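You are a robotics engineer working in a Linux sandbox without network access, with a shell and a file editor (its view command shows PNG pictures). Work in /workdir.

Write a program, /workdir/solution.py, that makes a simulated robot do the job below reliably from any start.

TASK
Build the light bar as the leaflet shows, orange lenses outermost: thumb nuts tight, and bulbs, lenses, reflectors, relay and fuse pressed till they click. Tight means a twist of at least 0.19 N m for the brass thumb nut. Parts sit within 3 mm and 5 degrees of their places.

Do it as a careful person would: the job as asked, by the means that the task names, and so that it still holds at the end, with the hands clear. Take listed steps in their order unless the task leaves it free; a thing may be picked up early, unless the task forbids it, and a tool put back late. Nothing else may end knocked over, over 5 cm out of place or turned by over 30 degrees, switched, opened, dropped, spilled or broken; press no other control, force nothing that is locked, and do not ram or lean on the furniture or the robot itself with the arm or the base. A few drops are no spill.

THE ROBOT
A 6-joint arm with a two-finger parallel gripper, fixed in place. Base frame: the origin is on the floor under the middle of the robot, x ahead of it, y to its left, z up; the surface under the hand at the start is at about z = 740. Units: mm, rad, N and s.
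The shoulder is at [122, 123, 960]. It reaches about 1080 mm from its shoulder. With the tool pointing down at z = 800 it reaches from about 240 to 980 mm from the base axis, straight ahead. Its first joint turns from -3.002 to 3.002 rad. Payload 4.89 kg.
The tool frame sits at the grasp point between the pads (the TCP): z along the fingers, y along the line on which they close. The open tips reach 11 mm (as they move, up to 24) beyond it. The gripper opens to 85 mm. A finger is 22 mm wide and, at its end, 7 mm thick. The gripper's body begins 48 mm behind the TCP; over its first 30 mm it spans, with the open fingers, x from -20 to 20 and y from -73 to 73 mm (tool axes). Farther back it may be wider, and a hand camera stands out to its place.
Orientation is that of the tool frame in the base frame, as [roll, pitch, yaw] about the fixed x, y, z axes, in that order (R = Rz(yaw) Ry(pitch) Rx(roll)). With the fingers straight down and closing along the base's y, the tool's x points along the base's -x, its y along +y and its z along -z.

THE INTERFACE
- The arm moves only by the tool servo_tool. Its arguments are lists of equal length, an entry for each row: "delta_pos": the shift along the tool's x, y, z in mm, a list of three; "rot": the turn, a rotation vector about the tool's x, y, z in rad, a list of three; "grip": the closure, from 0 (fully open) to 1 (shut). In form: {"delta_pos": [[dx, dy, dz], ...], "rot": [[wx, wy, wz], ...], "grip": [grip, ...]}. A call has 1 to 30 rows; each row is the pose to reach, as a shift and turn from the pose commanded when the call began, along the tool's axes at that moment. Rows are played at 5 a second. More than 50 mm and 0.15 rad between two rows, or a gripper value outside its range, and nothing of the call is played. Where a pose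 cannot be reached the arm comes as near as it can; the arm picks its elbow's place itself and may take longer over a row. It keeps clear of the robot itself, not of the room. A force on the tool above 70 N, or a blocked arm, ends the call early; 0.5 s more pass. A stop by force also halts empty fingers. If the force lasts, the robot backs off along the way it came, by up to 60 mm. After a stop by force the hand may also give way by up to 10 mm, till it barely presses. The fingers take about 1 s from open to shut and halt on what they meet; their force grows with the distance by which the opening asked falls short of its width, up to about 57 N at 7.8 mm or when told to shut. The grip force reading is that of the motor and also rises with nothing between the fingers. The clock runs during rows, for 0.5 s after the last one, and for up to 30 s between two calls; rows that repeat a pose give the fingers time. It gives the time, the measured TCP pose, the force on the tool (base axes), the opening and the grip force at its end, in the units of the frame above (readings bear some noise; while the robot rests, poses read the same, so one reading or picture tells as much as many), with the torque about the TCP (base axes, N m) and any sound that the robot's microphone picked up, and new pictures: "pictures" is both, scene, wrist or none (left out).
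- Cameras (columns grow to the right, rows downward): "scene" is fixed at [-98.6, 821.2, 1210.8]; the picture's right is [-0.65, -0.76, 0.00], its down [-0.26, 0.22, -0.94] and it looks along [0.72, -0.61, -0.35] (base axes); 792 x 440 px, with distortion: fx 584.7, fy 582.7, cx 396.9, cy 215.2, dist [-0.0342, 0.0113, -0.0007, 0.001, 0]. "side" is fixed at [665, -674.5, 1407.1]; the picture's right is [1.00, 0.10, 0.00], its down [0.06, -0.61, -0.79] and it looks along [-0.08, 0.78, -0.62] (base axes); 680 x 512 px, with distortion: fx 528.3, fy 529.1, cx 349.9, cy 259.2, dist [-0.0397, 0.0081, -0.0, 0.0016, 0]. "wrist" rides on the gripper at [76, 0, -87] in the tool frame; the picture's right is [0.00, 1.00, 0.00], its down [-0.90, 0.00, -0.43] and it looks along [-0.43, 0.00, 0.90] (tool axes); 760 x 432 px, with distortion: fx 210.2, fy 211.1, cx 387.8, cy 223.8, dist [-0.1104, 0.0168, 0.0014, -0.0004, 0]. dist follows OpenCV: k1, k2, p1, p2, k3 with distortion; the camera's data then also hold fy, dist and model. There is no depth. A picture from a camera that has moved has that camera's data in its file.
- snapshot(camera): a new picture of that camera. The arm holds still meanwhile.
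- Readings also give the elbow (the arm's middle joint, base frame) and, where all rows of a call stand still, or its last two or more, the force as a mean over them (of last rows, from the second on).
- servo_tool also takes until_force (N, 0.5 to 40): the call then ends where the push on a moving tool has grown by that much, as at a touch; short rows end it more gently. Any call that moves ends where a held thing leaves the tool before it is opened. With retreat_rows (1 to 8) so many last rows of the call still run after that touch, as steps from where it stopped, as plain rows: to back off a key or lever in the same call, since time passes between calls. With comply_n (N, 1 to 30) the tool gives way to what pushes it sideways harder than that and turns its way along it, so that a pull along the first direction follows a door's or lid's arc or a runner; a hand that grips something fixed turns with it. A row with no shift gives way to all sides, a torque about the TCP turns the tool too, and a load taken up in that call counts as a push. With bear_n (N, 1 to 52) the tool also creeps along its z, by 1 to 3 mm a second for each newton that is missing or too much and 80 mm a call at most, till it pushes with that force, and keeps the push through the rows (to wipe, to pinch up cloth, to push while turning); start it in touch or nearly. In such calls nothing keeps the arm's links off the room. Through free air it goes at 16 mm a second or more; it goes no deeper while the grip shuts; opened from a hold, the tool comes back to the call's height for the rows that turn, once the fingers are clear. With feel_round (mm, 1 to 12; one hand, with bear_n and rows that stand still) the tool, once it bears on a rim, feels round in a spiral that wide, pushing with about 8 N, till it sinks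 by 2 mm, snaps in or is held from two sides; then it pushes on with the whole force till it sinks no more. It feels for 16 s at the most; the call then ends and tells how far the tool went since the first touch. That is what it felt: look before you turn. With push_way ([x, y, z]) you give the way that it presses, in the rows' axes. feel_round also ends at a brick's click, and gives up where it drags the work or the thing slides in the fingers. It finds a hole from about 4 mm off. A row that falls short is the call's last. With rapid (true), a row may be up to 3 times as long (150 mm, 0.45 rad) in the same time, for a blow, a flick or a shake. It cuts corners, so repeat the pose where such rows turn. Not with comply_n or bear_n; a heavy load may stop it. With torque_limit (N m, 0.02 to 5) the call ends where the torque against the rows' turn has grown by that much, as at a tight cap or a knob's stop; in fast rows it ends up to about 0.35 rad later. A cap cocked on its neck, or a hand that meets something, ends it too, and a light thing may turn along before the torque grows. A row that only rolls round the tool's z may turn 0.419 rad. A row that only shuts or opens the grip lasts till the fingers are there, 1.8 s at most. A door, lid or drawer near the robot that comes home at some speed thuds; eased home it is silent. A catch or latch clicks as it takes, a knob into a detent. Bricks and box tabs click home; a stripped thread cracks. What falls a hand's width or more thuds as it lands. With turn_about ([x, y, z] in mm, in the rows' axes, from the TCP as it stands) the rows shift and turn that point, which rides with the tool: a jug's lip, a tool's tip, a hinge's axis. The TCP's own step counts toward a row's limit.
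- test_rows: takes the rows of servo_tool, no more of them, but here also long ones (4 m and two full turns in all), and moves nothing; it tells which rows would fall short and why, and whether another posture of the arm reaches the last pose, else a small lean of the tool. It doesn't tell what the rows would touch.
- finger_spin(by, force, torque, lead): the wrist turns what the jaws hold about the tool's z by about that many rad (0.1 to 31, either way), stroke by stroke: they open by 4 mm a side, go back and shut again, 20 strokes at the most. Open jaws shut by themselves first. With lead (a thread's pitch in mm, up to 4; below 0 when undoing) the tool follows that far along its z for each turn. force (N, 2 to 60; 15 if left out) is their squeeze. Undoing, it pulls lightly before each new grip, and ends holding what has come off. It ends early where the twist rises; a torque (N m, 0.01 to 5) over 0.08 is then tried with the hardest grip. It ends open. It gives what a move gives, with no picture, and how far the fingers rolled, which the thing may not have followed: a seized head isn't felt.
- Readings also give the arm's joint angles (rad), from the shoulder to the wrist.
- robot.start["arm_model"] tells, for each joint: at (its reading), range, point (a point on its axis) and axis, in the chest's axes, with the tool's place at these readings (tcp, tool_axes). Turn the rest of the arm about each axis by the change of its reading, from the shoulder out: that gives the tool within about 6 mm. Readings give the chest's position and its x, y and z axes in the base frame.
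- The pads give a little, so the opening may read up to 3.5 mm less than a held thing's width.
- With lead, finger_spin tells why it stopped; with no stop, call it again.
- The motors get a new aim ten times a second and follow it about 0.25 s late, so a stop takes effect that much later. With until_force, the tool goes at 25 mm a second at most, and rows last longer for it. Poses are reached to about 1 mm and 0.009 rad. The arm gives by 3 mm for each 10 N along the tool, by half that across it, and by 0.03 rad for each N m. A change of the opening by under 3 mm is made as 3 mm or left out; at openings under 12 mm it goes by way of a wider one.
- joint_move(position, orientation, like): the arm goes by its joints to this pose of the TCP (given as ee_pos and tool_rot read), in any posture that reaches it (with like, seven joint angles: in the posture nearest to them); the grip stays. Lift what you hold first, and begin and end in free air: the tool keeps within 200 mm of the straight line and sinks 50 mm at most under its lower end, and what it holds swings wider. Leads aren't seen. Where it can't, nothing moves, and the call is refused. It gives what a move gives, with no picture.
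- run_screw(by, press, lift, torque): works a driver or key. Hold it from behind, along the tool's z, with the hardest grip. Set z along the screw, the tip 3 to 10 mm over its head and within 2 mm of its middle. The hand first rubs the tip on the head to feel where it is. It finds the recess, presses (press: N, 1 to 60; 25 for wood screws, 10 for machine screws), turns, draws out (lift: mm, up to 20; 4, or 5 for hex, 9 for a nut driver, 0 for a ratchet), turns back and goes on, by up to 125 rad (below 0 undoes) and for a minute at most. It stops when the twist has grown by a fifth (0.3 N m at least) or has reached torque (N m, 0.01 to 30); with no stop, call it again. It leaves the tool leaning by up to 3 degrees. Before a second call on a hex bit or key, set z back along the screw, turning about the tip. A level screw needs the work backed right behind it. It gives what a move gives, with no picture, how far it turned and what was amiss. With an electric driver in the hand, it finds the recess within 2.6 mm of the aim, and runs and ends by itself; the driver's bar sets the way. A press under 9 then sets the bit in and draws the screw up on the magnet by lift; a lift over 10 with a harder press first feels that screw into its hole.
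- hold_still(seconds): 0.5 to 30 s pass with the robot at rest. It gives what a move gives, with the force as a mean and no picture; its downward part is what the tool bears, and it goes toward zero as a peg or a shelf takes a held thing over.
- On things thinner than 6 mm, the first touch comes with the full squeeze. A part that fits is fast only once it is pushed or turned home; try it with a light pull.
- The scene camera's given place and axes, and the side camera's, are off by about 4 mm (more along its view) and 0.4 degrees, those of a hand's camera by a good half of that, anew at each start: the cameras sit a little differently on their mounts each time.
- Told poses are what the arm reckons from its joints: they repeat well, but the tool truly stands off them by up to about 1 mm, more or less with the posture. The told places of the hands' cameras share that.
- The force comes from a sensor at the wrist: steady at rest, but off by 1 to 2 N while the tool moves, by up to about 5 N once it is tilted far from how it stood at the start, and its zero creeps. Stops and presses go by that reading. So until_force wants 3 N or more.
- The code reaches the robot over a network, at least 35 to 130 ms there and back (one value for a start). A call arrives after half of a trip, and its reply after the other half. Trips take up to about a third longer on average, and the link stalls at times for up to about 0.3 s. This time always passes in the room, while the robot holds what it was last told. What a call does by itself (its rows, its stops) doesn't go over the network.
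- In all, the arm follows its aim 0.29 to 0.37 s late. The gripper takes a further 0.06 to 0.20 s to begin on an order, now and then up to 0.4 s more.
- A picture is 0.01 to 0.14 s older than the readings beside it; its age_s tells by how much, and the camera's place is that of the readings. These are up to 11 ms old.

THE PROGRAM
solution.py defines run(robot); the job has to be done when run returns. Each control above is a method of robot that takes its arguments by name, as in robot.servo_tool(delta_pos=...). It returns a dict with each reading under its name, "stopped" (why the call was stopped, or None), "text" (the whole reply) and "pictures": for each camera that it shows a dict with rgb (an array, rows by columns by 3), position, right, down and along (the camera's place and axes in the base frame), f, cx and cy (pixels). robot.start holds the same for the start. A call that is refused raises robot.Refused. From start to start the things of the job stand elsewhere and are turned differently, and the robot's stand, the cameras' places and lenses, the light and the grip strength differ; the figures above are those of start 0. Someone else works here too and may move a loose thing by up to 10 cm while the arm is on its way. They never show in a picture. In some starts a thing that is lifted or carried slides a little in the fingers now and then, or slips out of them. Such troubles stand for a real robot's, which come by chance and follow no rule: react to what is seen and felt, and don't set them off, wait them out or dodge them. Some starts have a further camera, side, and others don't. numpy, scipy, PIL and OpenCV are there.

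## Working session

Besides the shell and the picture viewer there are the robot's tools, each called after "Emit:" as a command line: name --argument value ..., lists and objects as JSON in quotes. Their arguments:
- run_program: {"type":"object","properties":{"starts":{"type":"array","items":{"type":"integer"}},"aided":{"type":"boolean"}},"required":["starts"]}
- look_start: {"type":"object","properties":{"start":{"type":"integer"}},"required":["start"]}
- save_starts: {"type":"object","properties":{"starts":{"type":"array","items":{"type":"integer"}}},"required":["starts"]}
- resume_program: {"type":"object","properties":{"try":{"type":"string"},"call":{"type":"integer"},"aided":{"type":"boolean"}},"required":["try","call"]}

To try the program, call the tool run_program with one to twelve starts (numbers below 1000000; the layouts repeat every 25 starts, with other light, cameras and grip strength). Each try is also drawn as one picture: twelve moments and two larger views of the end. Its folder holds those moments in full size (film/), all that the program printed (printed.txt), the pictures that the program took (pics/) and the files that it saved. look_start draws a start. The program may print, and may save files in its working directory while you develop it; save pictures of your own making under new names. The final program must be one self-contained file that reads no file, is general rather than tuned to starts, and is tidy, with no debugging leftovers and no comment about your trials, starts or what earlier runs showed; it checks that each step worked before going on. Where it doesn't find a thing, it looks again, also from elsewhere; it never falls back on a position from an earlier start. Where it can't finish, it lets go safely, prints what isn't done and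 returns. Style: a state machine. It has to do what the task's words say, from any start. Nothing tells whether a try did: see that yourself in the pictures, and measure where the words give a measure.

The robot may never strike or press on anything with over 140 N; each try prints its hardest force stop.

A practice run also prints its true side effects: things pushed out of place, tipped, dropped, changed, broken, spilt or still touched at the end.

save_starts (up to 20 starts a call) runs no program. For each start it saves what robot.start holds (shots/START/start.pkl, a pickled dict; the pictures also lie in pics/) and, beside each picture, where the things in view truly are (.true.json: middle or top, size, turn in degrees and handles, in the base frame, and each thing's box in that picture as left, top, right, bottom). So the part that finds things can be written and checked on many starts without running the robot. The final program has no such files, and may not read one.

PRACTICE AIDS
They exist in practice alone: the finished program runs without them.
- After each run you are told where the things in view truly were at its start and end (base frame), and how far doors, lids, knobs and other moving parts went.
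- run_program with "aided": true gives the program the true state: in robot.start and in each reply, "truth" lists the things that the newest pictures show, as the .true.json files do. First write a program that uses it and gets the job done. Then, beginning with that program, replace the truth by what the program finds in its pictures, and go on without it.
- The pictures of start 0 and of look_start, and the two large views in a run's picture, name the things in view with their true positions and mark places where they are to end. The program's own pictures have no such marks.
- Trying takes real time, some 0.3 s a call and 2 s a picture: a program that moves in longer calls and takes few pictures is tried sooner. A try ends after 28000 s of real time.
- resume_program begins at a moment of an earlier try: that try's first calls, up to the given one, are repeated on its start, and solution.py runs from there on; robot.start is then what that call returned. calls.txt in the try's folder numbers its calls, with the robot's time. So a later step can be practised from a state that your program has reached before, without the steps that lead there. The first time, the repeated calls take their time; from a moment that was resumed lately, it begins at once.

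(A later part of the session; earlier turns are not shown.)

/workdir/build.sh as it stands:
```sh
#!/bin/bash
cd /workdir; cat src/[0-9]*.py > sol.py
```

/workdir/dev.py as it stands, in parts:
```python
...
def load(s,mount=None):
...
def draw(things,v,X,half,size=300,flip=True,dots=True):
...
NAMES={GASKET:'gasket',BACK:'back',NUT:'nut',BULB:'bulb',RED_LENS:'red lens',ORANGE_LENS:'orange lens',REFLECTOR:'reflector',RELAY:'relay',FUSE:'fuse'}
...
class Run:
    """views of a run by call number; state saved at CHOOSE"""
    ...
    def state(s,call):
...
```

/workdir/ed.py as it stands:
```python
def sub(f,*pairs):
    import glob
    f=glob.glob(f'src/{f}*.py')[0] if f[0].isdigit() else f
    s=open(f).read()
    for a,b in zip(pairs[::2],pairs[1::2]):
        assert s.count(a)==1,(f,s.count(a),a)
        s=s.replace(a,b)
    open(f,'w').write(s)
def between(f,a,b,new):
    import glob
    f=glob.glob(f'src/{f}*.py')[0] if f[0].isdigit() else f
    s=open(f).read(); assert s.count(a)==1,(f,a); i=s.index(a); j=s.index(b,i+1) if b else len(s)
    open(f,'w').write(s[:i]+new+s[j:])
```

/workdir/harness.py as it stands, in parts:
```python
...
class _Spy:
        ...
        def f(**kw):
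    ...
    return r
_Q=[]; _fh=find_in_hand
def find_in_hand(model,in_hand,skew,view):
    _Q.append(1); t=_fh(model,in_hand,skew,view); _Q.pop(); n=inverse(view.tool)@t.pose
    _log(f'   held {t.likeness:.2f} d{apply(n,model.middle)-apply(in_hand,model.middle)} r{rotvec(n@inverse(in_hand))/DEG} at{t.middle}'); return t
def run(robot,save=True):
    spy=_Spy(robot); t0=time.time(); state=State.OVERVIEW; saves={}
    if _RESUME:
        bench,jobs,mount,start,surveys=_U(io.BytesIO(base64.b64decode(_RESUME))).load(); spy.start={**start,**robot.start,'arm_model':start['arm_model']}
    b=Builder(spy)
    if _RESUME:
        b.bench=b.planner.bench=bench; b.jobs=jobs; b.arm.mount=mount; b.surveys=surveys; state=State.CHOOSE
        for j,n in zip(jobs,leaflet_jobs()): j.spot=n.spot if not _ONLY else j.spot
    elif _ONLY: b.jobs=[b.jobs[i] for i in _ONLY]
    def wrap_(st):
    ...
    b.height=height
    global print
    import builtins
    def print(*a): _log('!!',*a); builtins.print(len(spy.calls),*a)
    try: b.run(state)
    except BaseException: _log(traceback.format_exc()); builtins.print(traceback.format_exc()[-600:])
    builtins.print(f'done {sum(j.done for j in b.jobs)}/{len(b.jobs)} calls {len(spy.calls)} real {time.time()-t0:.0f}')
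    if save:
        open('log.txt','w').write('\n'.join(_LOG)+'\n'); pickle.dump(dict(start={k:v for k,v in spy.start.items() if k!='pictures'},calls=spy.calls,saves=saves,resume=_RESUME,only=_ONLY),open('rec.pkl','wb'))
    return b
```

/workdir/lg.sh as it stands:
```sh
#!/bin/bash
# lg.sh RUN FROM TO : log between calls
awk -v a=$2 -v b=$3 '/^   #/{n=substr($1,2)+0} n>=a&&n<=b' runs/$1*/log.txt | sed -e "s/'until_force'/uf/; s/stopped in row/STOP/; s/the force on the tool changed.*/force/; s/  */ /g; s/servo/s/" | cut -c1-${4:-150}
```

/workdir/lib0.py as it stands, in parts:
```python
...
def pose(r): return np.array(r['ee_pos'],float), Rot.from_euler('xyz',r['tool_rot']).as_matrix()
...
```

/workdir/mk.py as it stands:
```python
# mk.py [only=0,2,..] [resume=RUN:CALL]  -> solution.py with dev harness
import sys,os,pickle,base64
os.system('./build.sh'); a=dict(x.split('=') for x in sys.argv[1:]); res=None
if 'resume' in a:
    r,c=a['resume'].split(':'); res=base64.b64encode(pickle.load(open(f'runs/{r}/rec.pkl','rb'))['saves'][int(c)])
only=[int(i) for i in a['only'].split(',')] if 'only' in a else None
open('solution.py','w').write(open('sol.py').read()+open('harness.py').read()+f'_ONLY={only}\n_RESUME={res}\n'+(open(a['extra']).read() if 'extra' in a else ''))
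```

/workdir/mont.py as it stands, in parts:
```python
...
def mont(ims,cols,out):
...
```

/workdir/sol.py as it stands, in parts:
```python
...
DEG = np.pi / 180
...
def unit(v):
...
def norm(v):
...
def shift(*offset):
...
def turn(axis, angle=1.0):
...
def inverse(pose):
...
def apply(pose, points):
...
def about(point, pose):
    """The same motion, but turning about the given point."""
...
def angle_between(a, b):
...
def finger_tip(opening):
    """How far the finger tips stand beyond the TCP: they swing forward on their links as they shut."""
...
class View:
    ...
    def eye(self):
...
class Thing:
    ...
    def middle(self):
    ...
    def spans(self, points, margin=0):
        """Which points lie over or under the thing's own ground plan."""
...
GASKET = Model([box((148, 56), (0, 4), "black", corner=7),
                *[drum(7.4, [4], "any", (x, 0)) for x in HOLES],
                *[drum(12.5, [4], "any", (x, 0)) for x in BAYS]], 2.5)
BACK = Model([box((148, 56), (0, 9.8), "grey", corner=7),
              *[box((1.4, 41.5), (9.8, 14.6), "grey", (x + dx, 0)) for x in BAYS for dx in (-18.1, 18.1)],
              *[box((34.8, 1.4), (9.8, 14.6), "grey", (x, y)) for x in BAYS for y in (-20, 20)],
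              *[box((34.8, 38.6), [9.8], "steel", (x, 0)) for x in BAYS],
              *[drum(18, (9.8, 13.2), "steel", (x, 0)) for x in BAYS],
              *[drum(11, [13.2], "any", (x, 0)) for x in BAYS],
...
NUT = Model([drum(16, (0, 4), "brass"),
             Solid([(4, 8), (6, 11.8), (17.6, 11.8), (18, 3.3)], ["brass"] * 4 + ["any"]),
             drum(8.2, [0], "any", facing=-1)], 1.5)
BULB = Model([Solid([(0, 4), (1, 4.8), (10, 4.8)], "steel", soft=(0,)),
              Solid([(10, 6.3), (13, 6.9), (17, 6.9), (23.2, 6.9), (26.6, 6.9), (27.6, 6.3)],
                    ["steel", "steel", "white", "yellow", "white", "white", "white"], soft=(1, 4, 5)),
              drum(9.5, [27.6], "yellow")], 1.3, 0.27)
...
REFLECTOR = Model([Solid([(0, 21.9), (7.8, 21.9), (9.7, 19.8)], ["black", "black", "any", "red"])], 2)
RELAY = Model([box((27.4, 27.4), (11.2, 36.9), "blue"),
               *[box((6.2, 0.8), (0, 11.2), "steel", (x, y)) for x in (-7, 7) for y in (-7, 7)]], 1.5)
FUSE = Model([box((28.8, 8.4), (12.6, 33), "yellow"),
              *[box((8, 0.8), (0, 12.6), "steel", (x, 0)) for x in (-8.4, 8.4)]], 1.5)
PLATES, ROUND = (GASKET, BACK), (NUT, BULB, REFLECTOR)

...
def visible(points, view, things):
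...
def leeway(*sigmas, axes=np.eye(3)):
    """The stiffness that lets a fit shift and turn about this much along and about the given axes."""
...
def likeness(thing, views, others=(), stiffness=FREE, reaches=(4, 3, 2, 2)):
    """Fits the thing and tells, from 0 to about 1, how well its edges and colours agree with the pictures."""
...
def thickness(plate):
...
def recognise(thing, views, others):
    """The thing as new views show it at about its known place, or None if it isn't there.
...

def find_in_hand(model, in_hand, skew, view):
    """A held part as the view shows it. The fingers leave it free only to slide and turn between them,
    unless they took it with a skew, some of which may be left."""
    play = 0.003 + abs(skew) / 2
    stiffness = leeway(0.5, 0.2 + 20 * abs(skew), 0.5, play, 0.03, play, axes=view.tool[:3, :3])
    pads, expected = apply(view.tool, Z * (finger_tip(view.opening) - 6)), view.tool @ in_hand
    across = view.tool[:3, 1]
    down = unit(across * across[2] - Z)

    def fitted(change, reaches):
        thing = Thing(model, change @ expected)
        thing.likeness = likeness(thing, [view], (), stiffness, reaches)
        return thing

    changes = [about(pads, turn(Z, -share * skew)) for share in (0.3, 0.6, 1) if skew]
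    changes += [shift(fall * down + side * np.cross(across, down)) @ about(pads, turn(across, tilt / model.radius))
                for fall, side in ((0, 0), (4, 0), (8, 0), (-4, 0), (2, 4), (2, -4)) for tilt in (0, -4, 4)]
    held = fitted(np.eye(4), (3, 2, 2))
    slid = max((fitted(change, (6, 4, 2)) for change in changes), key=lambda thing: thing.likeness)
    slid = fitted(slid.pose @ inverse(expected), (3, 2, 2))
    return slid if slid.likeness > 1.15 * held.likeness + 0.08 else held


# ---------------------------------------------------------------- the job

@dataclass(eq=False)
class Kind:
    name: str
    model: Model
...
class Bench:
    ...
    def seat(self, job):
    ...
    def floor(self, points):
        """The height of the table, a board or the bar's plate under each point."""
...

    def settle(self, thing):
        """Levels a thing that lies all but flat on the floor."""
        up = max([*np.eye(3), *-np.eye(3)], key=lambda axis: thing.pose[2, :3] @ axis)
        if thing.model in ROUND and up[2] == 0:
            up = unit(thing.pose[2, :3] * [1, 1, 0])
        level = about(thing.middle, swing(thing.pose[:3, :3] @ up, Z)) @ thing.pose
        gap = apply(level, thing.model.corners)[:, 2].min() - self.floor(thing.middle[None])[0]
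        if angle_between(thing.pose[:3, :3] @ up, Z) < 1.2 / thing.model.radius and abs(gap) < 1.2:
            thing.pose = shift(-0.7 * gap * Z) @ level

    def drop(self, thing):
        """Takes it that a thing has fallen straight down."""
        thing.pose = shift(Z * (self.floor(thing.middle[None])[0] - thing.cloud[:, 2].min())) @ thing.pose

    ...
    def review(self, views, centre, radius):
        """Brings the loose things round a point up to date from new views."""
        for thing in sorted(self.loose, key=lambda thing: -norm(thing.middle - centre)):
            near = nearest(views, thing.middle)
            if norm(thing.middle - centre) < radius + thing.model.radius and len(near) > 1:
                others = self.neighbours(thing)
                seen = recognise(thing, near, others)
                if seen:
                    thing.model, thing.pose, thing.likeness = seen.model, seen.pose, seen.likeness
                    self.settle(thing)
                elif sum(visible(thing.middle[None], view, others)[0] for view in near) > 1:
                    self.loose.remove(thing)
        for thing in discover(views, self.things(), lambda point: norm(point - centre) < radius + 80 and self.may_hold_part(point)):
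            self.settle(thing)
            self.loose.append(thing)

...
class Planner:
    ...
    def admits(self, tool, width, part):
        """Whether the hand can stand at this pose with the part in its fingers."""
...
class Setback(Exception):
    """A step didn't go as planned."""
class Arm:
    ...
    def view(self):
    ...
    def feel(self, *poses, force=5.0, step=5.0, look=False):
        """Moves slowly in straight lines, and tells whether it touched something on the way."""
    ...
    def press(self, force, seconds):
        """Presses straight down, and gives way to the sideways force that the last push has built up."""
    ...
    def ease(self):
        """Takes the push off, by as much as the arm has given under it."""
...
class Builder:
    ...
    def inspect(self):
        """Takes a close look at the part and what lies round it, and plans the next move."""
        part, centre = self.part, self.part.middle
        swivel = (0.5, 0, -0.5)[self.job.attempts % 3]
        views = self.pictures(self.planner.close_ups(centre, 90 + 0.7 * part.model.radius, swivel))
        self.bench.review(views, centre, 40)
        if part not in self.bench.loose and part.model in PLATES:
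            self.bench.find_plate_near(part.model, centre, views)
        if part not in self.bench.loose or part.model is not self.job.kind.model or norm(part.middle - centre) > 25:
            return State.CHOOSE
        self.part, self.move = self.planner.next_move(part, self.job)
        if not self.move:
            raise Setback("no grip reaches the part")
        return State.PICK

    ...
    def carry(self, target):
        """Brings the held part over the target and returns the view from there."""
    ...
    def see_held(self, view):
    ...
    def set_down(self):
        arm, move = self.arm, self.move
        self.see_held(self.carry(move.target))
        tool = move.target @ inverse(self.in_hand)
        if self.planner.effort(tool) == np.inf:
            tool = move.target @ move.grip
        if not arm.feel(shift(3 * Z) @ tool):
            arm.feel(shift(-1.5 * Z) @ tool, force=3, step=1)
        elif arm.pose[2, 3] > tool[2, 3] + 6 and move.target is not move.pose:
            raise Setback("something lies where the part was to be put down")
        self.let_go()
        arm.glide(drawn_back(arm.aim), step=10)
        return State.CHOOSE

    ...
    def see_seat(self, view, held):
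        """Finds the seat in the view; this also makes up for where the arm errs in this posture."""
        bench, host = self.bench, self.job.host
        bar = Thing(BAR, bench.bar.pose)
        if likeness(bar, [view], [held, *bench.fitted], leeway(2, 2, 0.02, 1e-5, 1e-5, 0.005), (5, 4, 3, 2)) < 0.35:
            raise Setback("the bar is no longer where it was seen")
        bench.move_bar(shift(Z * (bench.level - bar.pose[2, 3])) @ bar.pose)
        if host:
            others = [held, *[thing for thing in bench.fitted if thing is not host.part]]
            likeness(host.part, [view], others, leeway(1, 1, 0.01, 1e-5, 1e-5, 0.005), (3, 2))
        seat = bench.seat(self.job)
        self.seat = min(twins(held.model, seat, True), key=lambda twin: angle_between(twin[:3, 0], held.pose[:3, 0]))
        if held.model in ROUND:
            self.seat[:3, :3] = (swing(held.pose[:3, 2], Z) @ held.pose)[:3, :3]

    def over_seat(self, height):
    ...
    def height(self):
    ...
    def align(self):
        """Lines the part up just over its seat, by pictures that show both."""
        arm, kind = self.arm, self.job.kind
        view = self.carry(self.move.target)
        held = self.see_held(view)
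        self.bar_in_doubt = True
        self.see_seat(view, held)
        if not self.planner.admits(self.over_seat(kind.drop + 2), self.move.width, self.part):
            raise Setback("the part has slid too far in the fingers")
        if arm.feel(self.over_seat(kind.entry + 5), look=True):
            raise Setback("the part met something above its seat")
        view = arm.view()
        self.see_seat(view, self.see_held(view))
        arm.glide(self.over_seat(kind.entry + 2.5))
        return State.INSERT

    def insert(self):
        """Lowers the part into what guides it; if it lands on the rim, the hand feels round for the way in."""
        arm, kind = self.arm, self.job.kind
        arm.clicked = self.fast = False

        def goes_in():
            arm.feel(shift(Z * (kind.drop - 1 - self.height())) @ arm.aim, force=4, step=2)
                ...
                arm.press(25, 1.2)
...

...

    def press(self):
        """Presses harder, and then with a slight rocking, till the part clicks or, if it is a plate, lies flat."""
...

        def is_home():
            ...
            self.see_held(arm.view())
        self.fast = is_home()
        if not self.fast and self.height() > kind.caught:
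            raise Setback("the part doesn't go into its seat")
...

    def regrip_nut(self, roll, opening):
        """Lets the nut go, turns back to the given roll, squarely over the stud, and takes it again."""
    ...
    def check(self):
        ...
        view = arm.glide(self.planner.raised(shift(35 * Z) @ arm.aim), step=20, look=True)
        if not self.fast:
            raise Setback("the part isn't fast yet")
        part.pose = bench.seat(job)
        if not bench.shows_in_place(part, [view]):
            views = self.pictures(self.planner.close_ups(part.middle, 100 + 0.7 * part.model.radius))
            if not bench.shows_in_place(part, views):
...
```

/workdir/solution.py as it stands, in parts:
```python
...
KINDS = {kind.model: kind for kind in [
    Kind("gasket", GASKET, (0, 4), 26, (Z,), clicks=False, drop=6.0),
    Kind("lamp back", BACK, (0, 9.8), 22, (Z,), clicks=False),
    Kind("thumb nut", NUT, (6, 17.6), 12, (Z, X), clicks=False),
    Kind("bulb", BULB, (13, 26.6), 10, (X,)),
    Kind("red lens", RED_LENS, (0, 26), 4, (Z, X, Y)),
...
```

```bash
cd /workdir && ./lg.sh 016 222 231 135 | grep -v "like bar"; ./lg.sh 016 378 394 135 | grep -v "like [bl]a"; ./lg.sh 016 414 421 135; cat > a4.py <<'E'
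from dev import *
R=Run('016')
for k in (223,228,242,379,384,385,392,394,415,420):
    q=R.calls[k-1][2]; T=[t for t in q.get('truth') or [] if ('nut' in t['name'] or 'bulb' in t['name']) and norm(np.array(t['centre'])-q['ee_pos'])<110]
    print(k,q['ee_pos'],[(t['name'][-4:],t['centre'],{a:b for a,b in t.items() if a in('yaw','tilt','axis')}) for t in T][:3])
print(R.calls[227][2]['truth'][0])
b,J,*_=R.state(449)
print([(NAMES[t.model],t.middle.round(),t.pose[:3,2],round(t.likeness,1)) for t in b.loose if t.model is BULB])
E
OMP_NUM_THREADS=1 python a4.py
```

```text
 #222 t548 s3P [538.1, 374.9, 839.0] F[-1.4, 0.9, -0.2] Mz-0.06 w85.0 g0.1 
 #223 t550 s3P [612.1, 327.7, 838.8] F[-1.4, 1.4, 0.0] Mz-0.09 w85.0 g0.0 
 part [510.28 368.76 752.07] z[-0.51 -0.86 -0. ] 0.91 move 4.2 final=False skew 0 lean -45,44 w23.6 open40 tip[-3.02 0. 8.78]
PICK right outer thumb nut @223 real1059
 #224 t554 s10P [502.2, 354.1, 836.9] F[-0.7, 2.5, -0.2] Mz-0.19 w40.0 g0.0 
 like thumb nut 1.26 d[-0.25 -0.56 0.02] r[-0. 0. -0.]
 #225 t558 s15 {uf: 5.0} [501.5, 353.9, 765.9] F[-1.0, 2.1, 0.6] Mz-0.17 w40.0 g0.0 
 #226 t560 s1 [501.5, 353.8, 766.0] F[-0.7, 1.8, 0.5] Mz-0.13 w23.0 g61.7 
SET_DOWN right outer thumb nut @226 real1067
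 #227 t561 s3 {uf: 40} [501.6, 354.3, 780.0] F[-0.7, 1.9, -0.7] Mz-0.15 w23.0 g61.4 
 #228 t562 s3 [501.3, 354.2, 837.9] F[-1.1, 2.3, -0.4] Mz-0.22 w23.0 g61.6 
 #229 t566 s16P [523.6, 369.4, 838.0] F[-0.1, 0.6, -1.6] Mz0.04 w23.0 g61.4 
 held 1.31 d[ 2.11 -0.03 -3.29] r[-0. 14.21 -0. ] at[510.56 369.32 825.23]
 #230 t570 s15 {uf: 5.0} [519.9, 368.9, 771.3] F[0.2, 1.1, -0.4] Mz0.08 w23.0 g61.6 STOP 15: force
!! right outer thumb nut: something lies where the part was to be put down
RECOVER right outer thumb nut @230 real1084
SET_DOWN right outer thumb nut @230 real1084
 #231 t572 s3 {uf: 40} [519.5, 368.8, 785.6] F[-0.7, 0.9, -2.0] Mz0.04 w23.0 g62.1 
 #378 t890 s3P [536.7, 374.9, 839.2] F[-0.5, 1.7, 0.3] Mz-0.1 w85.3 g0.1 
 #379 t892 s3P [612.2, 327.4, 838.7] F[-0.5, 0.9, 0.3] Mz-0.06 w85.3 g0.1 
 part [509.87 369.36 747.15] z[-0.5 -0.86 -0. ] 1.72 move 6.8 final=True skew 0 lean -37,52 w13.8 open30 tip[ 0.74 0. 20.37]
PICK left outer bulb @379 real1805
 #380 t897 s8P [499.5, 351.2, 837.7] F[-0.2, 2.7, -0.4] Mz-0.13 w29.5 g0.1 
 like bulb 1.44 d[-0.05 -0.12 -0.01] r[-0. 0. 0.]
 #381 t901 s16 {uf: 5.0} [499.6, 351.0, 768.0] F[-0.7, 2.1, 1.2] Mz-0.13 w29.5 g0.1 
 #382 t902 s1 [499.5, 350.8, 766.9] F[-0.8, 2.3, 1.3] Mz-0.14 w13.7 g61.7 
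ALIGN left outer bulb @382 real1810
 #383 t904 s3 {uf: 40} [498.9, 350.7, 780.9] F[-0.5, 2.2, 0.0] Mz-0.14 w13.7 g61.9 
 #384 t905 s3 [498.8, 350.7, 839.9] F[0.2, 2.0, 0.2] Mz-0.08 w13.7 g61.5 
 #385 t910 s22P [693.9, 426.2, 846.9] F[0.0, 1.9, -0.8] Mz0.12 w13.7 g61.7 
 held 0.87 d[-0.32 -0.08 2.61] r[-0.01 13.84 -0.01] at[681.62 445.39 824.21]
 #386 t912 s6P {uf: 5.0} [691.8, 429.7, 818.2] F[0.0, 1.9, -0.1] Mz0.12 w13.7 g61.3 
 held 1.38 d[-0.9 -0.03 7.51] r[-0.03 10.99 -0.02] at[680.31 447.01 784.35]
 #387 t914 s2 [690.7, 431.1, 825.5] F[-0.6, 1.6, 0.5] Mz0.02 w13.7 g61.4 
INSERT left outer bulb @387 real1818
 height 13.0
 #388 t916 s8 {uf: 4} [690.1, 431.6, 814.3] F[0.8, 2.4, 1.2] Mz0.12 w13.7 g62.3 STOP 8: force
 #389 t918 s6 {'bear_n': 25} [690.8, 432.2, 813.7] F[-5.3, 1.9, 25.1] Mz0.16 w13.7 g61.8 
 height 1.4
 seat [682.91 443.33 761.43]
PRESS left outer bulb @389 real1827
 #390 t920 s7 {'bear_n': 40} [691.2, 433.4, 800.6] F[-4.0, 5.7, 36.0] Mz0.11 w13.7 g61.8 
 #391 t922 s7 {'bear_n': 52} [690.6, 434.0, 796.0] F[-9.5, 6.2, 52.1] Mz0.22 w13.3 g61.7 
 #392 t927 s22P {'bear_n': 52} [691.0, 433.3, 795.2] F[-8.9, 4.2, 51.9] Mz0.29 w13.3 g61.6 
 held 0.74 d[-1.69 0.13 2.33] r[ 0.02 -16.89 0.01] at[683.41 445.56 755.46]
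 height -19.3
CHECK left outer bulb @392 real1893
 #393 t929 s1 [690.9, 433.8, 795.2] F[-2.2, 3.7, 2.2] Mz0.04 w23.8 g0.0 
 #394 t931 s4P [688.8, 433.4, 813.3] F[0.1, 1.3, -0.1] Mz0.06 w22.7 g0.1 
!! left outer bulb: the part isn't fast yet
RECOVER left outer bulb @394 real1926
FIND_BAR left outer bulb @394 real1926
 #414 t1003 s3P [531.2, 386.8, 839.1] F[-0.5, 1.8, 0.6] Mz-0.08 w85.3 g0.0 
 #415 t1004 s3P [619.7, 380.3, 839.3] F[-1.2, 0.6, 0.5] Mz-0.06 w85.3 g0.0 
 part [495.26 356.46 747.34] z[ 0.77 0.64 -0. ] 1.83 move 6.7 final=True skew 0 lean 37,-52 w13.8 open30 tip[ 0.56 0. 20.23]
PICK left outer bulb @415 real2136
 #416 t1008 s10P [511.9, 371.1, 838.9] F[0.8, 0.6, -0.8] Mz-0.04 w29.5 g0.1 
 like bulb 1.42 d[ 0.13 -0.36 -0. ] r[-0. 0. 0.]
 #417 t1012 s15 {uf: 5.0} [511.8, 369.2, 767.2] F[0.4, 0.4, -0.3] Mz-0.03 w29.5 g0.1 
 #418 t1014 s1 [511.9, 369.2, 767.4] F[0.7, 0.5, 0.0] Mz-0.03 w13.7 g61.5 
ALIGN left outer bulb @418 real2140
 #419 t1015 s3 {uf: 40} [512.2, 369.6, 780.9] F[0.0, 0.3, -1.3] Mz-0.02 w13.7 g61.7 
 #420 t1016 s3 [512.2, 369.7, 839.2] F[0.3, 0.3, -1.3] Mz-0.05 w13.7 g61.0 
 #421 t1020 s16P [679.3, 423.7, 846.7] F[-0.5, 3.3, 0.2] Mz-0.12 w13.7 g61.9 
 held 0.62 d[0.11 0.08 0.27] r[-0.01 -0.21 0.01] at[683.64 443.22 825.45]
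 like bar 1.43 d[0.53 0.74 0.02] r[ 0. -0. 0.26]
 like lamp back 0.83 d[ 0.48 -0.43 0. ] r[-0. -0. 0.03]
!! left outer bulb: the part has slid too far in the fingers
RECOVER left outer bulb @421 real2146
SET_DOWN left outer bulb @421 real2146
223 [612.1, 327.7, 838.8] [(' nut', [687.0, 356.0, 777.0], {'yaw': 122.0, 'tilt': 0})]
228 [501.3, 354.2, 837.9] [(' nut', [510.0, 369.0, 823.0], {'yaw': -30.0, 'tilt': 90})]
242 [502.6, 354.4, 837.3] [(' nut', [511.0, 369.0, 752.0], {'yaw': -31.0, 'tilt': 90})]
379 [612.2, 327.4, 838.7] [(' nut', [687.0, 356.0, 777.0], {'yaw': 122.0, 'tilt': 0})]
384 [498.8, 350.7, 839.9] [('bulb', [509.0, 369.0, 820.0], {'yaw': -29.0, 'tilt': 90})]
385 [693.9, 426.2, 846.9] [(' nut', [687.0, 356.0, 777.0], {'yaw': 122.0, 'tilt': 0}), ('bulb', [683.0, 443.0, 825.0], {'yaw': -73.0, 'tilt': 1}), (' nut', [682.0, 479.0, 777.0], {'yaw': -7.0, 'tilt': 0})]
392 [691.0, 433.3, 795.2] [(' nut', [687.0, 356.0, 777.0], {'yaw': 122.0, 'tilt': 0}), ('bulb', [687.0, 440.0, 779.0], {'yaw': -87.0, 'tilt': 60}), (' nut', [682.0, 479.0, 777.0], {'yaw': -7.0, 'tilt': 0})]
394 [688.8, 433.4, 813.3] [(' nut', [687.0, 356.0, 777.0], {'yaw': 122.0, 'tilt': 0}), ('bulb', [684.0, 443.0, 778.0], {'yaw': -123.0, 'tilt': 83}), (' nut', [682.0, 479.0, 777.0], {'yaw': -7.0, 'tilt': 0})]
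415 [619.7, 380.3, 839.3] [(' nut', [687.0, 356.0, 777.0], {'yaw': 122.0, 'tilt': 0})]
420 [512.2, 369.7, 839.2] [('bulb', [496.0, 357.0, 818.0], {'yaw': 129.0, 'tilt': 90})]
{'name': 'white light bar', 'centre': [664.0, 277.0, 760.0], 'size': [440.0, 130.0, 40.0], 'yaw': -88.0, 'tilt': 0, 'foot_top_z': [740.0, 780.0]}
[('bulb', array([684., 446., 755.]), array([-0.15,  0.22,  0.96]), np.float64(1.7)), ('bulb', array([557., 708., 756.]), array([-0.95, -0.32,  0.  ]), np.float64(1.4)), ('bulb', array([ 557., -153.,  755.]), array([-0.22, -0.97, -0.  ]), np.float64(1.0)), ('bulb', array([ 561., -121.,  755.]), array([0.62, 0.78, 0.  ]), np.float64(1.1)), ('bulb', array([708., 442., 754.]), array([-0.  , -0.06, -1.  ]), np.float64(0.8))]
```

```bash
cd /workdir && cat > a4.py <<'E'
from dev import *
R=Run('016'); ims=[]
for k in (229,385,386,421,107,216):
    q=R.calls[k-1][2]
    while 'wrist' not in q['pictures']: k-=1; q=R.calls[k-1][2]
    t=min(q['truth'],key=lambda t:norm(np.array(t['centre'])-q['ee_pos'])); print(k,t['name'],t['centre'],t['yaw'],t['tilt'])
    M=NUT if 'nut' in t['name'] else BULB
    ims.append(draw([],R[k],t['centre'],30,330))
mont(ims,3,'v/o.png')
E
OMP_NUM_THREADS=1 python a4.py
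```

```text
229 brass thumb nut [511.0, 369.0, 819.0] -120.0 3
385 led bulb [683.0, 443.0, 825.0] -73.0 1
386 led bulb [684.0, 442.0, 793.0] -74.0 14
421 led bulb [683.0, 444.0, 826.0] -118.0 0
107 brass thumb nut [682.0, 480.0, 793.0] 2.0 2
215 brass thumb nut [510.0, 369.0, 825.0] -30.0 90
```

View /workdir/v/o.png

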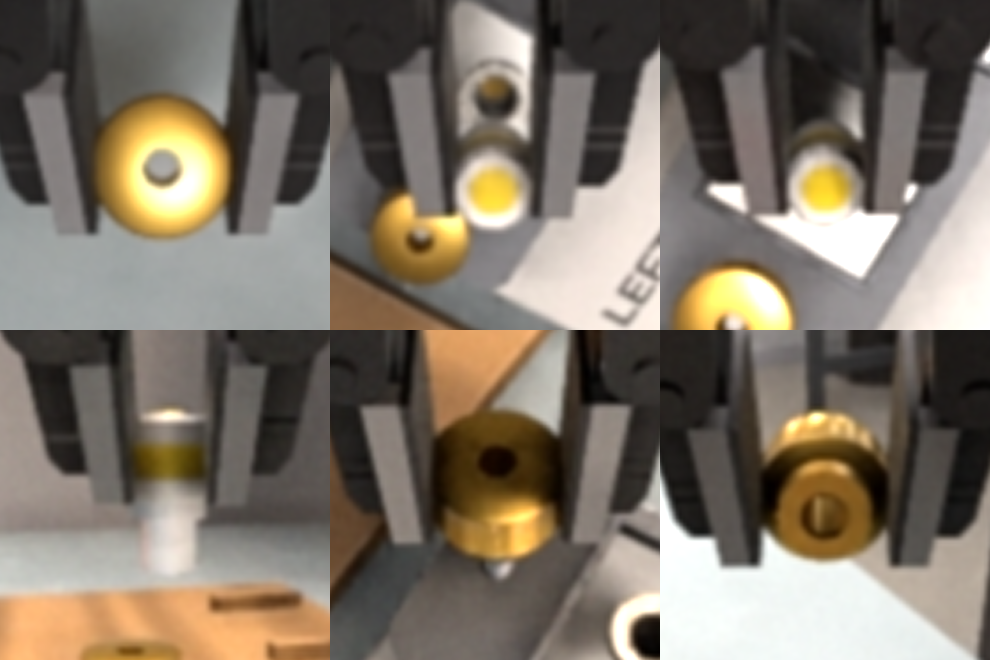

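```bash
cd /workdir && ls runs/016_start2 && head -c 400 runs/016_start2/calls.txt && python - <<'E'
from ed import *
sub('harness.py',"""    _Q.append(1); t=_fh(model,in_hand,skew,view)""","""    _HELD.append((len(_SPY[0].calls),KINDS[model].name,in_hand,skew)); _Q.append(1); t=_fh(model,in_hand,skew,view)""",
"_Q=[]; _fh","_HELD=[]; _SPY=[]; _Q=[]; _fh","spy=_Spy(robot); t0","spy=_Spy(robot); _SPY.append(spy); t0","saves=saves,resume","saves=saves,held=_HELD,resume")
E
python mk.py; cat > replay.py <<'E'
# replay.py RUN UPTO : feeds the recorded replies to solution.py, adds the held list to rec.pkl
import sys,pickle,glob,cv2,solution as S
d=sorted(glob.glob(f'runs/{sys.argv[1]}*'))[0]; r=pickle.load(open(d+'/rec.pkl','rb')); C=r['calls']
F=sorted(glob.glob(d+'/pics/*_wrist.png'),key=lambda f:int(f.split('/')[-1].split('_')[0])); K=[i+1 for i,c in enumerate(C) if 'wrist' in c[2]['pictures']]; files=dict(zip(K,F[-len(K):]))
class Fake:
    class Refused(Exception): pass
    start=r['start']; n=0
    def servo_tool(s,**kw):
        s.n+=1
        if s.n>int(sys.argv[2]): raise KeyboardInterrupt
        q=dict(C[s.n-1][2]); assert len(kw['grip'])==len(C[s.n-1][1]['grip']),s.n
        if s.n in files: q['pictures']={'wrist':dict(q['pictures']['wrist'],rgb=cv2.imread(files[s.n])[...,::-1])}
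        return q
S.run(Fake(),save=False); r['held']=S._HELD; pickle.dump(r,open(d+'/rec.pkl','wb')); print(len(S._HELD))
E
time OMP_NUM_THREADS=1 python replay.py 016 445 2>&1 | tail -4
```

```text
calls.txt
film
film.png
log.txt
pics
printed.txt
rec.pkl
solution.py
1 2.3 s servo_tool
2 6.5 s servo_tool
3 9.4 s servo_tool
4 12.1 s servo_tool
5 20.0 s servo_tool
6 22.7 s servo_tool
7 25.5 s servo_tool
8 27.4 s servo_tool
9 29.1 s servo_tool
10 31.8 s servo_tool
11 34.6 s servo_tool
12 39.7 s servo_tool
13 41.2 s servo_tool
14 42.6 s servo_tool
15 43.9 s servo_tool
16 45.2 s servo_tool
17 46.8 s servo_tool
18 48.3 s servo_tool
19 50.0 s servo_tool
20 51.8 s serKeyboardInterrupt

done 9/20 calls 445 real 205
29
real	3m26.099s
user	3m25.699s
sys	0m0.428s
```

```bash
cd /workdir && cat > t9.py <<'E'
# in-hand estimator: error with the right prior, and with priors off by a plausible slide
from dev import *
import sol
BY={k.name:m for m,k in KINDS.items()}
def truth_of(R,k,M,guess):
    T=[t for t in R.calls[k-1][2].get('truth') or [] if NAMES[M] in t['name'] and norm(np.array(t['centre'])-guess)<25]
    return T[0] if T else None
def cases(names):
    for n in names:
        R=Run(n); last=None
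        for k,name,ih,skew in R.r['held']:
            M=BY[name]; v=R[k]; p=v.tool@ih; t=truth_of(R,k,M,apply(p,M.middle))
            if t is None: continue
            yield n,k,M,ih,skew,v,t
def err(M,p,t): return np.array(t['centre'])-apply(p,M.middle), angle_between(p[:3,2],Z)/DEG-t['tilt']
if __name__=='__main__':
  rng=np.random.default_rng(0)
  for n,k,M,ih,skew,v,t in cases(sys.argv[1:]):
    e0,a0=err(M,v.tool@ih,t); h=find_in_hand(M,ih,skew,v); e1,a1=err(M,h.pose,t); s=f'{n} {k} {NAMES[M][:6]} prior {norm(e0):.1f}/{a0:.0f} fit {norm(e1):.1f}/{a1:.0f} L{h.likeness:.2f} |'
    if norm(e0)<1.6 and abs(a0)<4:
        for i in range(4):
            ang=rng.uniform(0,2*np.pi); d=rng.uniform(2,6); pads=Z*(finger_tip(v.opening)-6)
            w=shift(d*np.cos(ang),0,-abs(d*np.sin(ang)))@about(pads,turn(Y,rng.uniform(-8,8)*DEG*(i%2)))@ih
            h=find_in_hand(M,w,skew,v); q=v.tool@ih; s+=f' {norm(h.middle-apply(q,M.middle)):.1f}/{angle_between(h.pose[:3,2],q[:3,2])/DEG:.0f}'
    print(s)
E
OMP_NUM_THREADS=1 python t9.py 016
```

```text
016 41 gasket prior 1.3/1 fit 0.6/1 L1.37 | 0.9/0 1.0/0 1.0/0 1.0/1
016 42 gasket prior 1.1/-1 fit 1.1/-1 L1.25 | 1.2/0 0.1/0 0.1/0 1.2/0
016 55 gasket prior 0.8/0 fit 0.7/0 L1.55 | 0.6/0 0.5/0 0.7/0 0.8/0
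016 56 gasket prior 0.7/0 fit 0.7/0 L1.52 | 0.0/0 0.0/0 0.0/0 0.0/0
016 69 back prior 0.6/0 fit 0.5/0 L0.86 | 0.4/0 0.4/0 0.4/0 0.7/1
016 70 back prior 1.1/0 fit 1.0/0 L0.85 | 0.2/0 0.2/0 0.1/0 0.1/0
016 92 back prior 0.3/0 fit 0.7/0 L1.21 | 0.4/0 0.4/0 0.4/0 0.4/0
016 93 back prior 0.8/0 fit 0.7/0 L1.12 | 0.2/0 0.2/0 0.2/0 0.2/0
016 106 nut prior 0.3/0 fit 0.5/2 L0.44 | 5.4/1 3.1/2 4.7/1 0.4/3
016 107 nut prior 0.9/-2 fit 0.9/-1 L0.39 | 0.3/1 0.7/2 2.7/1 0.2/1
016 162 nut prior 0.8/-1 fit 1.0/0 L1.01 | 1.6/0 0.4/1 2.5/0 0.3/1
016 163 nut prior 0.5/-1 fit 0.6/-1 L0.98 | 3.4/1 0.4/0 0.6/1 0.2/1
016 215 nut prior 0.8/0 fit 1.0/0 L0.75 | 2.1/0 3.2/1 3.1/1 0.9/2
016 229 nut prior 2.8/-2 fit 6.3/11 L1.31 |
016 233 nut prior 5.3/-11 fit 4.8/-10 L0.85 |
016 247 nut prior 0.9/0 fit 3.0/16 L1.39 | 3.4/16 4.5/13 5.9/16 3.5/16
016 261 nut prior 0.8/0 fit 0.6/0 L0.97 | 3.4/0 1.5/2 0.9/1 0.7/0
016 262 nut prior 0.8/-1 fit 0.8/-0 L1.06 | 2.3/1 1.3/0 0.2/0 0.1/1
016 320 nut prior 1.5/-3 fit 1.7/-2 L0.98 | 0.9/2 0.9/1 0.5/2 3.5/2
016 321 nut prior 1.7/-1 fit 1.7/-0 L1.14 |
016 371 bulb prior 0.8/0 fit 0.6/-0 L0.74 | 0.6/1 1.0/0 3.1/1 1.5/2
016 385 bulb prior 1.4/-1 fit 2.9/13 L0.87 | 5.1/16 1.8/10 1.8/16 4.4/8
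016 386 bulb prior 3.2/-14 fit 10.7/-3 L1.38 |
016 392 bulb prior 21.8/-58 fit 24.4/-45 L0.74 |
016 407 bulb prior 13.6/-24 fit 18.4/-24 L0.51 |
016 421 bulb prior 1.2/0 fit 1.2/0 L0.62 | 2.8/1 2.5/7 4.1/3 2.7/5
016 422 bulb prior 1.0/-0 fit 1.1/0 L1.31 | 5.8/2 4.0/2 0.9/3 3.2/3
016 439 bulb prior 0.7/-1 fit 1.0/-0 L0.80 | 4.4/2 2.5/1 6.3/2 5.2/3
016 440 bulb prior 0.6/-1 fit 0.8/-0 L0.68 | 4.1/1 2.9/5 7.1/1 7.4/2
```

```bash
cd /workdir && python - <<'E'
from ed import *
between('50','def find_in_hand',None,'''def find_in_hand(model, in_hand, skew, view):
    """A held part as the view shows it. The fingers leave it free only to slide and turn between them, unless they
    took it with a skew, some of which may be left. Of a small part, only a shift across the view can be told."""
    pads, expected = apply(view.tool, Z * (finger_tip(view.opening) - 6)), view.tool @ in_hand
    across, play, small = view.tool[:3, 1], 0.003 + abs(skew) / 2, model in SMALL
    side = unit(np.cross(across, pads - view.eye))
    sight = np.cross(side, across)
    stiffness = leeway(0.5, 0.2 + 20 * abs(skew), 0.1 if small else 0.5, play, 0.006 if small else 0.03, play,
                       axes=np.column_stack([side, across, sight]))

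    def fitted(change, reaches):
        thing = Thing(model, change @ expected)
        thing.likeness = likeness(thing, [view], (), stiffness, reaches)
        return thing

    changes = [about(pads, turn(Z, -share * skew)) for share in (0.3, 0.6, 1) if skew]
    if small:
        changes += [shift(slide * side) for slide in np.arange(-10, 11, 2)]
    else:
        changes += [shift(slide * side + depth * sight) @ about(pads, turn(across, tilt / model.radius))
                    for slide, depth in ((0, 0), (4, 0), (-4, 0), (0, 5), (5, 6), (-5, 6), (0, -5)) for tilt in (0, -4, 4)]
    held = fitted(np.eye(4), (3, 2, 2))
    slid = max((fitted(change, (3, 2) if small else (6, 4, 2)) for change in changes), key=lambda thing: thing.likeness)
    slid = fitted(slid.pose @ inverse(expected), (3, 2, 2))
    return slid if slid.likeness > 1.15 * held.likeness + 0.05 else held


''')
sub('35','PLATES, ROUND = (GASKET, BACK), (NUT, BULB, REFLECTOR)','PLATES, ROUND, SMALL = (GASKET, BACK), (NUT, BULB, REFLECTOR), (NUT, BULB, RELAY, FUSE)')
sub('t9.py',"s+=f' {norm(h.middle-apply(q,M.middle)):.1f}/","s+=f' {norm(np.cross(h.middle-apply(q,M.middle),unit(h.middle-v.eye))):.1f}/")
E
./build.sh; OMP_NUM_THREADS=1 python t9.py 016 | grep -v "|$"
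```

```text
016 41 gasket prior 1.3/1 fit 0.6/1 L1.37 | 0.5/0 0.5/0 0.5/0 0.5/0
016 42 gasket prior 1.1/-1 fit 1.1/-1 L1.25 | 0.6/0 0.1/0 0.1/0 0.6/0
016 55 gasket prior 0.8/0 fit 0.7/0 L1.55 | 0.4/0 0.4/0 0.5/0 0.5/0
016 56 gasket prior 0.7/0 fit 0.7/0 L1.52 | 0.0/0 0.0/0 0.0/0 0.0/0
016 69 back prior 0.6/0 fit 0.5/0 L0.86 | 0.2/0 0.2/0 0.2/0 0.2/1
016 70 back prior 1.1/0 fit 1.0/0 L0.85 | 0.0/0 0.0/0 0.0/0 0.0/0
016 92 back prior 0.3/0 fit 0.7/0 L1.21 | 0.3/0 0.3/0 0.3/0 0.3/0
016 93 back prior 0.8/0 fit 0.7/0 L1.12 | 0.0/0 0.1/0 0.0/0 0.0/0
016 106 nut prior 0.3/0 fit 0.4/0 L0.38 | 0.1/0 0.6/4 0.0/0 0.2/6
016 107 nut prior 0.9/-2 fit 0.9/-2 L0.38 | 0.1/0 3.4/8 0.2/0 0.8/7
016 162 nut prior 0.8/-1 fit 0.9/-1 L0.99 | 0.2/0 0.4/4 0.1/0 0.1/1
016 163 nut prior 0.5/-1 fit 0.5/-1 L0.99 | 0.0/0 0.0/2 0.1/0 0.3/5
016 215 nut prior 0.8/0 fit 0.7/0 L0.73 | 0.2/0 0.6/5 0.1/0 0.3/3
016 247 nut prior 0.9/0 fit 0.6/0 L1.02 | 0.4/0 0.3/1 0.9/0 1.0/6
016 261 nut prior 0.8/0 fit 0.5/0 L0.99 | 0.6/0 0.3/5 0.7/0 0.7/4
016 262 nut prior 0.8/-1 fit 0.8/-1 L1.04 | 0.1/0 0.3/5 0.1/0 0.1/0
016 320 nut prior 1.5/-3 fit 1.5/-3 L0.95 | 0.5/0 0.4/4 0.3/0 0.7/5
016 371 bulb prior 0.8/0 fit 0.6/0 L0.73 | 0.4/0 0.1/4 0.2/0 0.4/2
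016 385 bulb prior 1.4/-1 fit 1.3/-1 L0.84 | 2.1/0 1.8/6 2.2/0 0.9/5
016 421 bulb prior 1.2/0 fit 1.2/0 L0.63 | 0.3/0 0.7/5 0.2/0 0.5/8
016 422 bulb prior 1.0/-0 fit 1.0/-0 L1.31 | 0.4/0 0.4/2 0.4/0 0.7/3
016 439 bulb prior 0.7/-1 fit 0.8/-1 L0.77 | 0.3/0 0.9/6 0.3/0 0.6/4
016 440 bulb prior 0.6/-1 fit 0.6/-1 L0.66 | 0.1/0 0.6/8 0.2/0 1.2/8
```

```bash
cd /workdir && python - <<'E'
from ed import *
sub('60',"""                seen = recognise(thing, near, others)
                if seen:""","""                seen = recognise(thing, near, others)
                if seen and not self.buries(seen):""",
"""                elif sum(visible(thing.middle[None], view, others)[0] for view in near) > 1:""",
"""                elif norm(thing.middle - centre) < 1 or sum(visible(thing.middle[None], view, others) for view in near) > 1:""",
"""            self.settle(thing)
            self.loose.append(thing)
""","""            if not self.buries(thing):
                self.settle(thing)
                self.loose.append(thing)
""",
"""    def settle(self""",'''    def support(self, point):
        """The height of the floor under a point, or of the plates that are fitted there."""
        plates = [thing for thing in self.fitted if thing.model in PLATES and thing.spans(point)]
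        return self.floor(point[None])[0] + sum(thickness(plate.model) for plate in plates)

    def buries(self, thing):
        return all(thing.middle[2] < self.support(thing.middle + 6 * way) for way in (X, Y, -X, -Y))

    def settle(self''',
"(self.floor(thing.middle[None])[0] - thing.cloud","(self.support(thing.middle) - thing.cloud")
sub('80',"""        if not self.move:
            raise""","""        if not self.move:
            self.bench.loose.remove(part)
            raise""",
"""        held = self.see_held(view)
        self.bar_in_doubt = True
        self.see_seat(view, held)
        if not self.planner.admits(self.over_seat(kind.drop + 2), self.move.width, self.part):
            raise Setback("the part has slid too far in the fingers")
        if arm.feel(self.over_seat(kind.entry + 5), look=True):
            raise Setback("the part met something above its seat")
        view = arm.view()
        self.see_seat(view, self.see_held(view))
        arm.glide""","""        line_up(view)
        if arm.feel(self.over_seat(kind.entry + 5), look=True):
            raise Setback("the part met something above its seat")
        line_up(arm.view())
        arm.glide""",
"""        view = self.carry(self.move.target)
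        line_up(view)
""","""        taken = apply(self.in_hand, kind.model.middle)

        def line_up(view):
            held = self.see_held(view)
            self.see_seat(view, held)
            slide = norm(apply(self.in_hand, kind.model.middle) - taken)
            unsure = kind.model in SMALL and slide > 1.2 + 0.3 * self.job.attempts
            if unsure or slide > 2 and not self.planner.admits(self.over_seat(kind.drop + 2), self.move.width, self.part):
                raise Setback("the part has slid too far in the fingers")

        line_up(self.carry(self.move.target))
""",
"""< 0.35:
            raise Setback("the bar is no""","""< 0.35:
            self.bar_in_doubt = True
            raise Setback("the bar is no""",
"""        arm.clicked = self.fast = False
""","""        arm.clicked, self.fast, self.bar_in_doubt = False, False, True
""",
"""        self.fast = is_home()
        if not""","""        self.fast = is_home() or kind.clicks and abs(self.height()) < 1.5 and self.resists_pull()
        if not""",
"""    def regrip_nut(""",'''    def resists_pull(self):
        """Tries with a light pull whether the part was home already, and presses it down again."""
        arm = self.arm
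        arm.ease()
        arm.play([shift(2.5 * Z) @ arm.aim] * 3)
        resisted = arm.push < -2.5
        arm.press(45, 2)
        return resisted or arm.clicked

    def regrip_nut(''',
"""        if not self.fast:
            raise Setback("the part isn't fast yet")
        part.pose = bench.seat(job)
""","""        if not self.fast:
            part.pose = shift(Z * max(part.pose[2, 3] - self.seat[2, 3], 0)) @ self.seat
            raise Setback("the part isn't fast yet")
        part.pose = bench.seat(job)
""","tool[2, 3] + 6 and","tool[2, 3] + 8 and")
E
python mk.py resume=016:362
```

```text
Traceback (most recent call last):
  File "/workdir/mk.py", line 5, in <module>
    r,c=a['resume'].split(':'); res=base64.b64encode(pickle.load(open(f'runs/{r}/rec.pkl','rb'))['saves'][int(c)])
                                                                 ~~~~^^^^^^^^^^^^^^^^^^^^^^^^^^
FileNotFoundError: [Errno 2] No such file or directory: 'runs/016/rec.pkl'
```

Emit:
resume_program --try "016_start2" --call 362 --aided true

```text
start 2: the program ran to its end; ended at 1496 s after 256 calls; force stops 0; side effects: none; picture: runs/017_start2/film.png
truly, at the start (base frame, mm): white light bar middle [664.0, 277.0, 760.0], turned -88.0 degrees; black gasket middle [775.0, 615.0, 759.0], turned -90.0 degrees; grey lamp back middle [690.0, 615.0, 756.0], turned -90.0 degrees; black gasket middle [775.0, -85.0, 759.0], turned -90.0 degrees; grey lamp back middle [690.0, -85.0, 757.0], turned -90.0 degrees; brass thumb nut middle [519.0, 698.0, 758.0], turned 162.0 degrees; led bulb middle [525.0, 651.0, 756.0], turned 118.0 degrees; brass thumb nut middle [535.0, 609.0, 758.0], turned 1.0 degrees; led bulb middle [557.0, 708.0, 756.0], turned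 108.0 degrees; orange lens middle [609.0, 688.0, 763.0], turned -90.0 degrees; red lens middle [609.0, 615.0, 763.0], turned -90.0 degrees; round reflector middle [609.0, 542.0, 754.0], turned -90.0 degrees; blue relay middle [456.0, 513.0, 754.0], turned -165.0 degrees; brass thumb nut middle [471.0, -165.0, 750.0], turned 179.0 degrees; led bulb middle [556.0, -152.0, 756.0], turned -6.0 degrees; brass thumb nut middle [447.0, -86.0, 749.0], turned 25.0 degrees
truly, at the end (base frame, mm): white light bar middle [664.0, 277.0, 760.0], turned -88.0 degrees; black gasket middle [684.0, 418.0, 756.0], turned -88.0 degrees; grey lamp back middle [684.0, 418.0, 765.0], turned -88.0 degrees; black gasket middle [695.0, 138.0, 756.0], turned -88.0 degrees; grey lamp back middle [695.0, 138.0, 765.0], turned -88.0 degrees; brass thumb nut middle [687.0, 356.0, 777.0], turned 122.0 degrees; led bulb middle [525.0, 651.0, 756.0], turned 118.0 degrees; brass thumb nut middle [682.0, 479.0, 777.0], turned -7.0 degrees; led bulb middle [557.0, 708.0, 756.0], turned 108.0 degrees; orange lens middle [609.0, 688.0, 763.0], turned -90.0 degrees; red lens middle [609.0, 615.0, 763.0], turned -90.0 degrees; round reflector middle [609.0, 542.0, 754.0], turned -90.0 degrees; blue relay middle [456.0, 513.0, 754.0], turned -165.0 degrees; brass thumb nut middle [693.0, 200.0, 777.0], turned -151.0 degrees; led bulb middle [556.0, -152.0, 756.0], turned -6.0 degrees; brass thumb nut middle [697.0, 76.0, 777.0], turned -165.0 degrees
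256 Not done: left gasket, right gasket, left lamp back, right lamp back, left outer thumb nut, left inner thumb nut, right outer thumb nut, right inner thumb nut, left outer bulb, left inner bulb, right outer bulb, right inner bulb, left red lens, right red lens, left orange lens, right orange lens, left reflector, right reflector, relay, fuse
done 0/20 calls 256 real 898
```

```bash
cd /workdir && sed -i "s#open(f'runs/{r}/rec.pkl','rb')#open(glob.glob(f'runs/{r}*/rec.pkl')[0],'rb')#; s/^import sys,os/import glob,sys,os/" mk.py && python mk.py resume=016:362 && tail -c 100 solution.py
```

```text
86NuLrHEMtR7/wAAAAAAAAZWV1jA5jaGVzdCBwb3NpdGlvbpRdlChHv7mZmZmZmZpHv7mZmZmZmZpHQI4AAAAAAABldUsBdJQu'
```

Emit:
resume_program --try "016_start2" --call 362 --aided true

```text
start 2: the program ran to its end; ended at 2042 s after 556 calls; force stops 0; side effects: none; picture: runs/018_start2/film.png
truly, at the start (base frame, mm): white light bar middle [664.0, 277.0, 760.0], turned -88.0 degrees; black gasket middle [775.0, 615.0, 759.0], turned -90.0 degrees; grey lamp back middle [690.0, 615.0, 756.0], turned -90.0 degrees; black gasket middle [775.0, -85.0, 759.0], turned -90.0 degrees; grey lamp back middle [690.0, -85.0, 757.0], turned -90.0 degrees; brass thumb nut middle [519.0, 698.0, 758.0], turned 162.0 degrees; led bulb middle [525.0, 651.0, 756.0], turned 118.0 degrees; brass thumb nut middle [535.0, 609.0, 758.0], turned 1.0 degrees; led bulb middle [557.0, 708.0, 756.0], turned 108.0 degrees; orange lens middle [609.0, 688.0, 763.0], turned -90.0 degrees; red lens middle [609.0, 615.0, 763.0], turned -90.0 degrees; round reflector middle [609.0, 542.0, 754.0], turned -90.0 degrees; blue relay middle [456.0, 513.0, 754.0], turned -165.0 degrees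; brass thumb nut middle [471.0, -165.0, 750.0], turned 179.0 degrees; led bulb middle [556.0, -152.0, 756.0], turned -6.0 degrees; brass thumb nut middle [447.0, -86.0, 749.0], turned 25.0 degrees
truly, at the end (base frame, mm): white light bar middle [664.0, 277.0, 760.0], turned -88.0 degrees; black gasket middle [685.0, 418.0, 756.0], turned -88.0 degrees; grey lamp back middle [684.0, 418.0, 765.0], turned -88.0 degrees; black gasket middle [696.0, 138.0, 756.0], turned -88.0 degrees; grey lamp back middle [695.0, 138.0, 765.0], turned -88.0 degrees; brass thumb nut middle [687.0, 356.0, 777.0], turned 123.0 degrees; led bulb middle [684.0, 444.0, 776.0], turned -163.0 degrees; brass thumb nut middle [682.0, 480.0, 777.0], turned -7.0 degrees; led bulb middle [686.0, 392.0, 776.0], turned 108.0 degrees; orange lens middle [684.0, 444.0, 783.0], turned -88.0 degrees; red lens middle [686.0, 392.0, 783.0], turned -87.0 degrees; round reflector middle [623.0, 415.0, 759.0], turned -149.0 degrees; blue relay middle [694.0, 278.0, 775.0], turned 92.0 degrees; brass thumb nut middle [693.0, 200.0, 777.0], turned -151.0 degrees; led bulb middle [694.0, 164.0, 776.0], turned -103.0 degrees; brass thumb nut middle [698.0, 76.0, 777.0], turned -165.0 degrees
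70 right outer bulb: the part has slid too far in the fingers
236 relay: the part has slid too far in the fingers
277 fuse: stopped in row 3: the held thing left the tool
298 fuse: the part isn't fast yet
320 fuse: the part isn't fast yet
341 fuse: the part isn't fast yet
363 fuse: the part isn't fast yet
385 fuse: the part isn't fast yet
406 fuse: the part isn't fast yet
427 fuse: the part isn't fast yet
448 fuse: the part isn't fast yet
470 fuse: the part isn't fast yet
491 fuse: the part isn't fast yet
512 fuse: the part isn't fast yet
533 fuse: the part isn't fast yet
554 fuse: the part isn't fast yet
556 Not done: fuse
done 19/20 calls 556 real 2700
```

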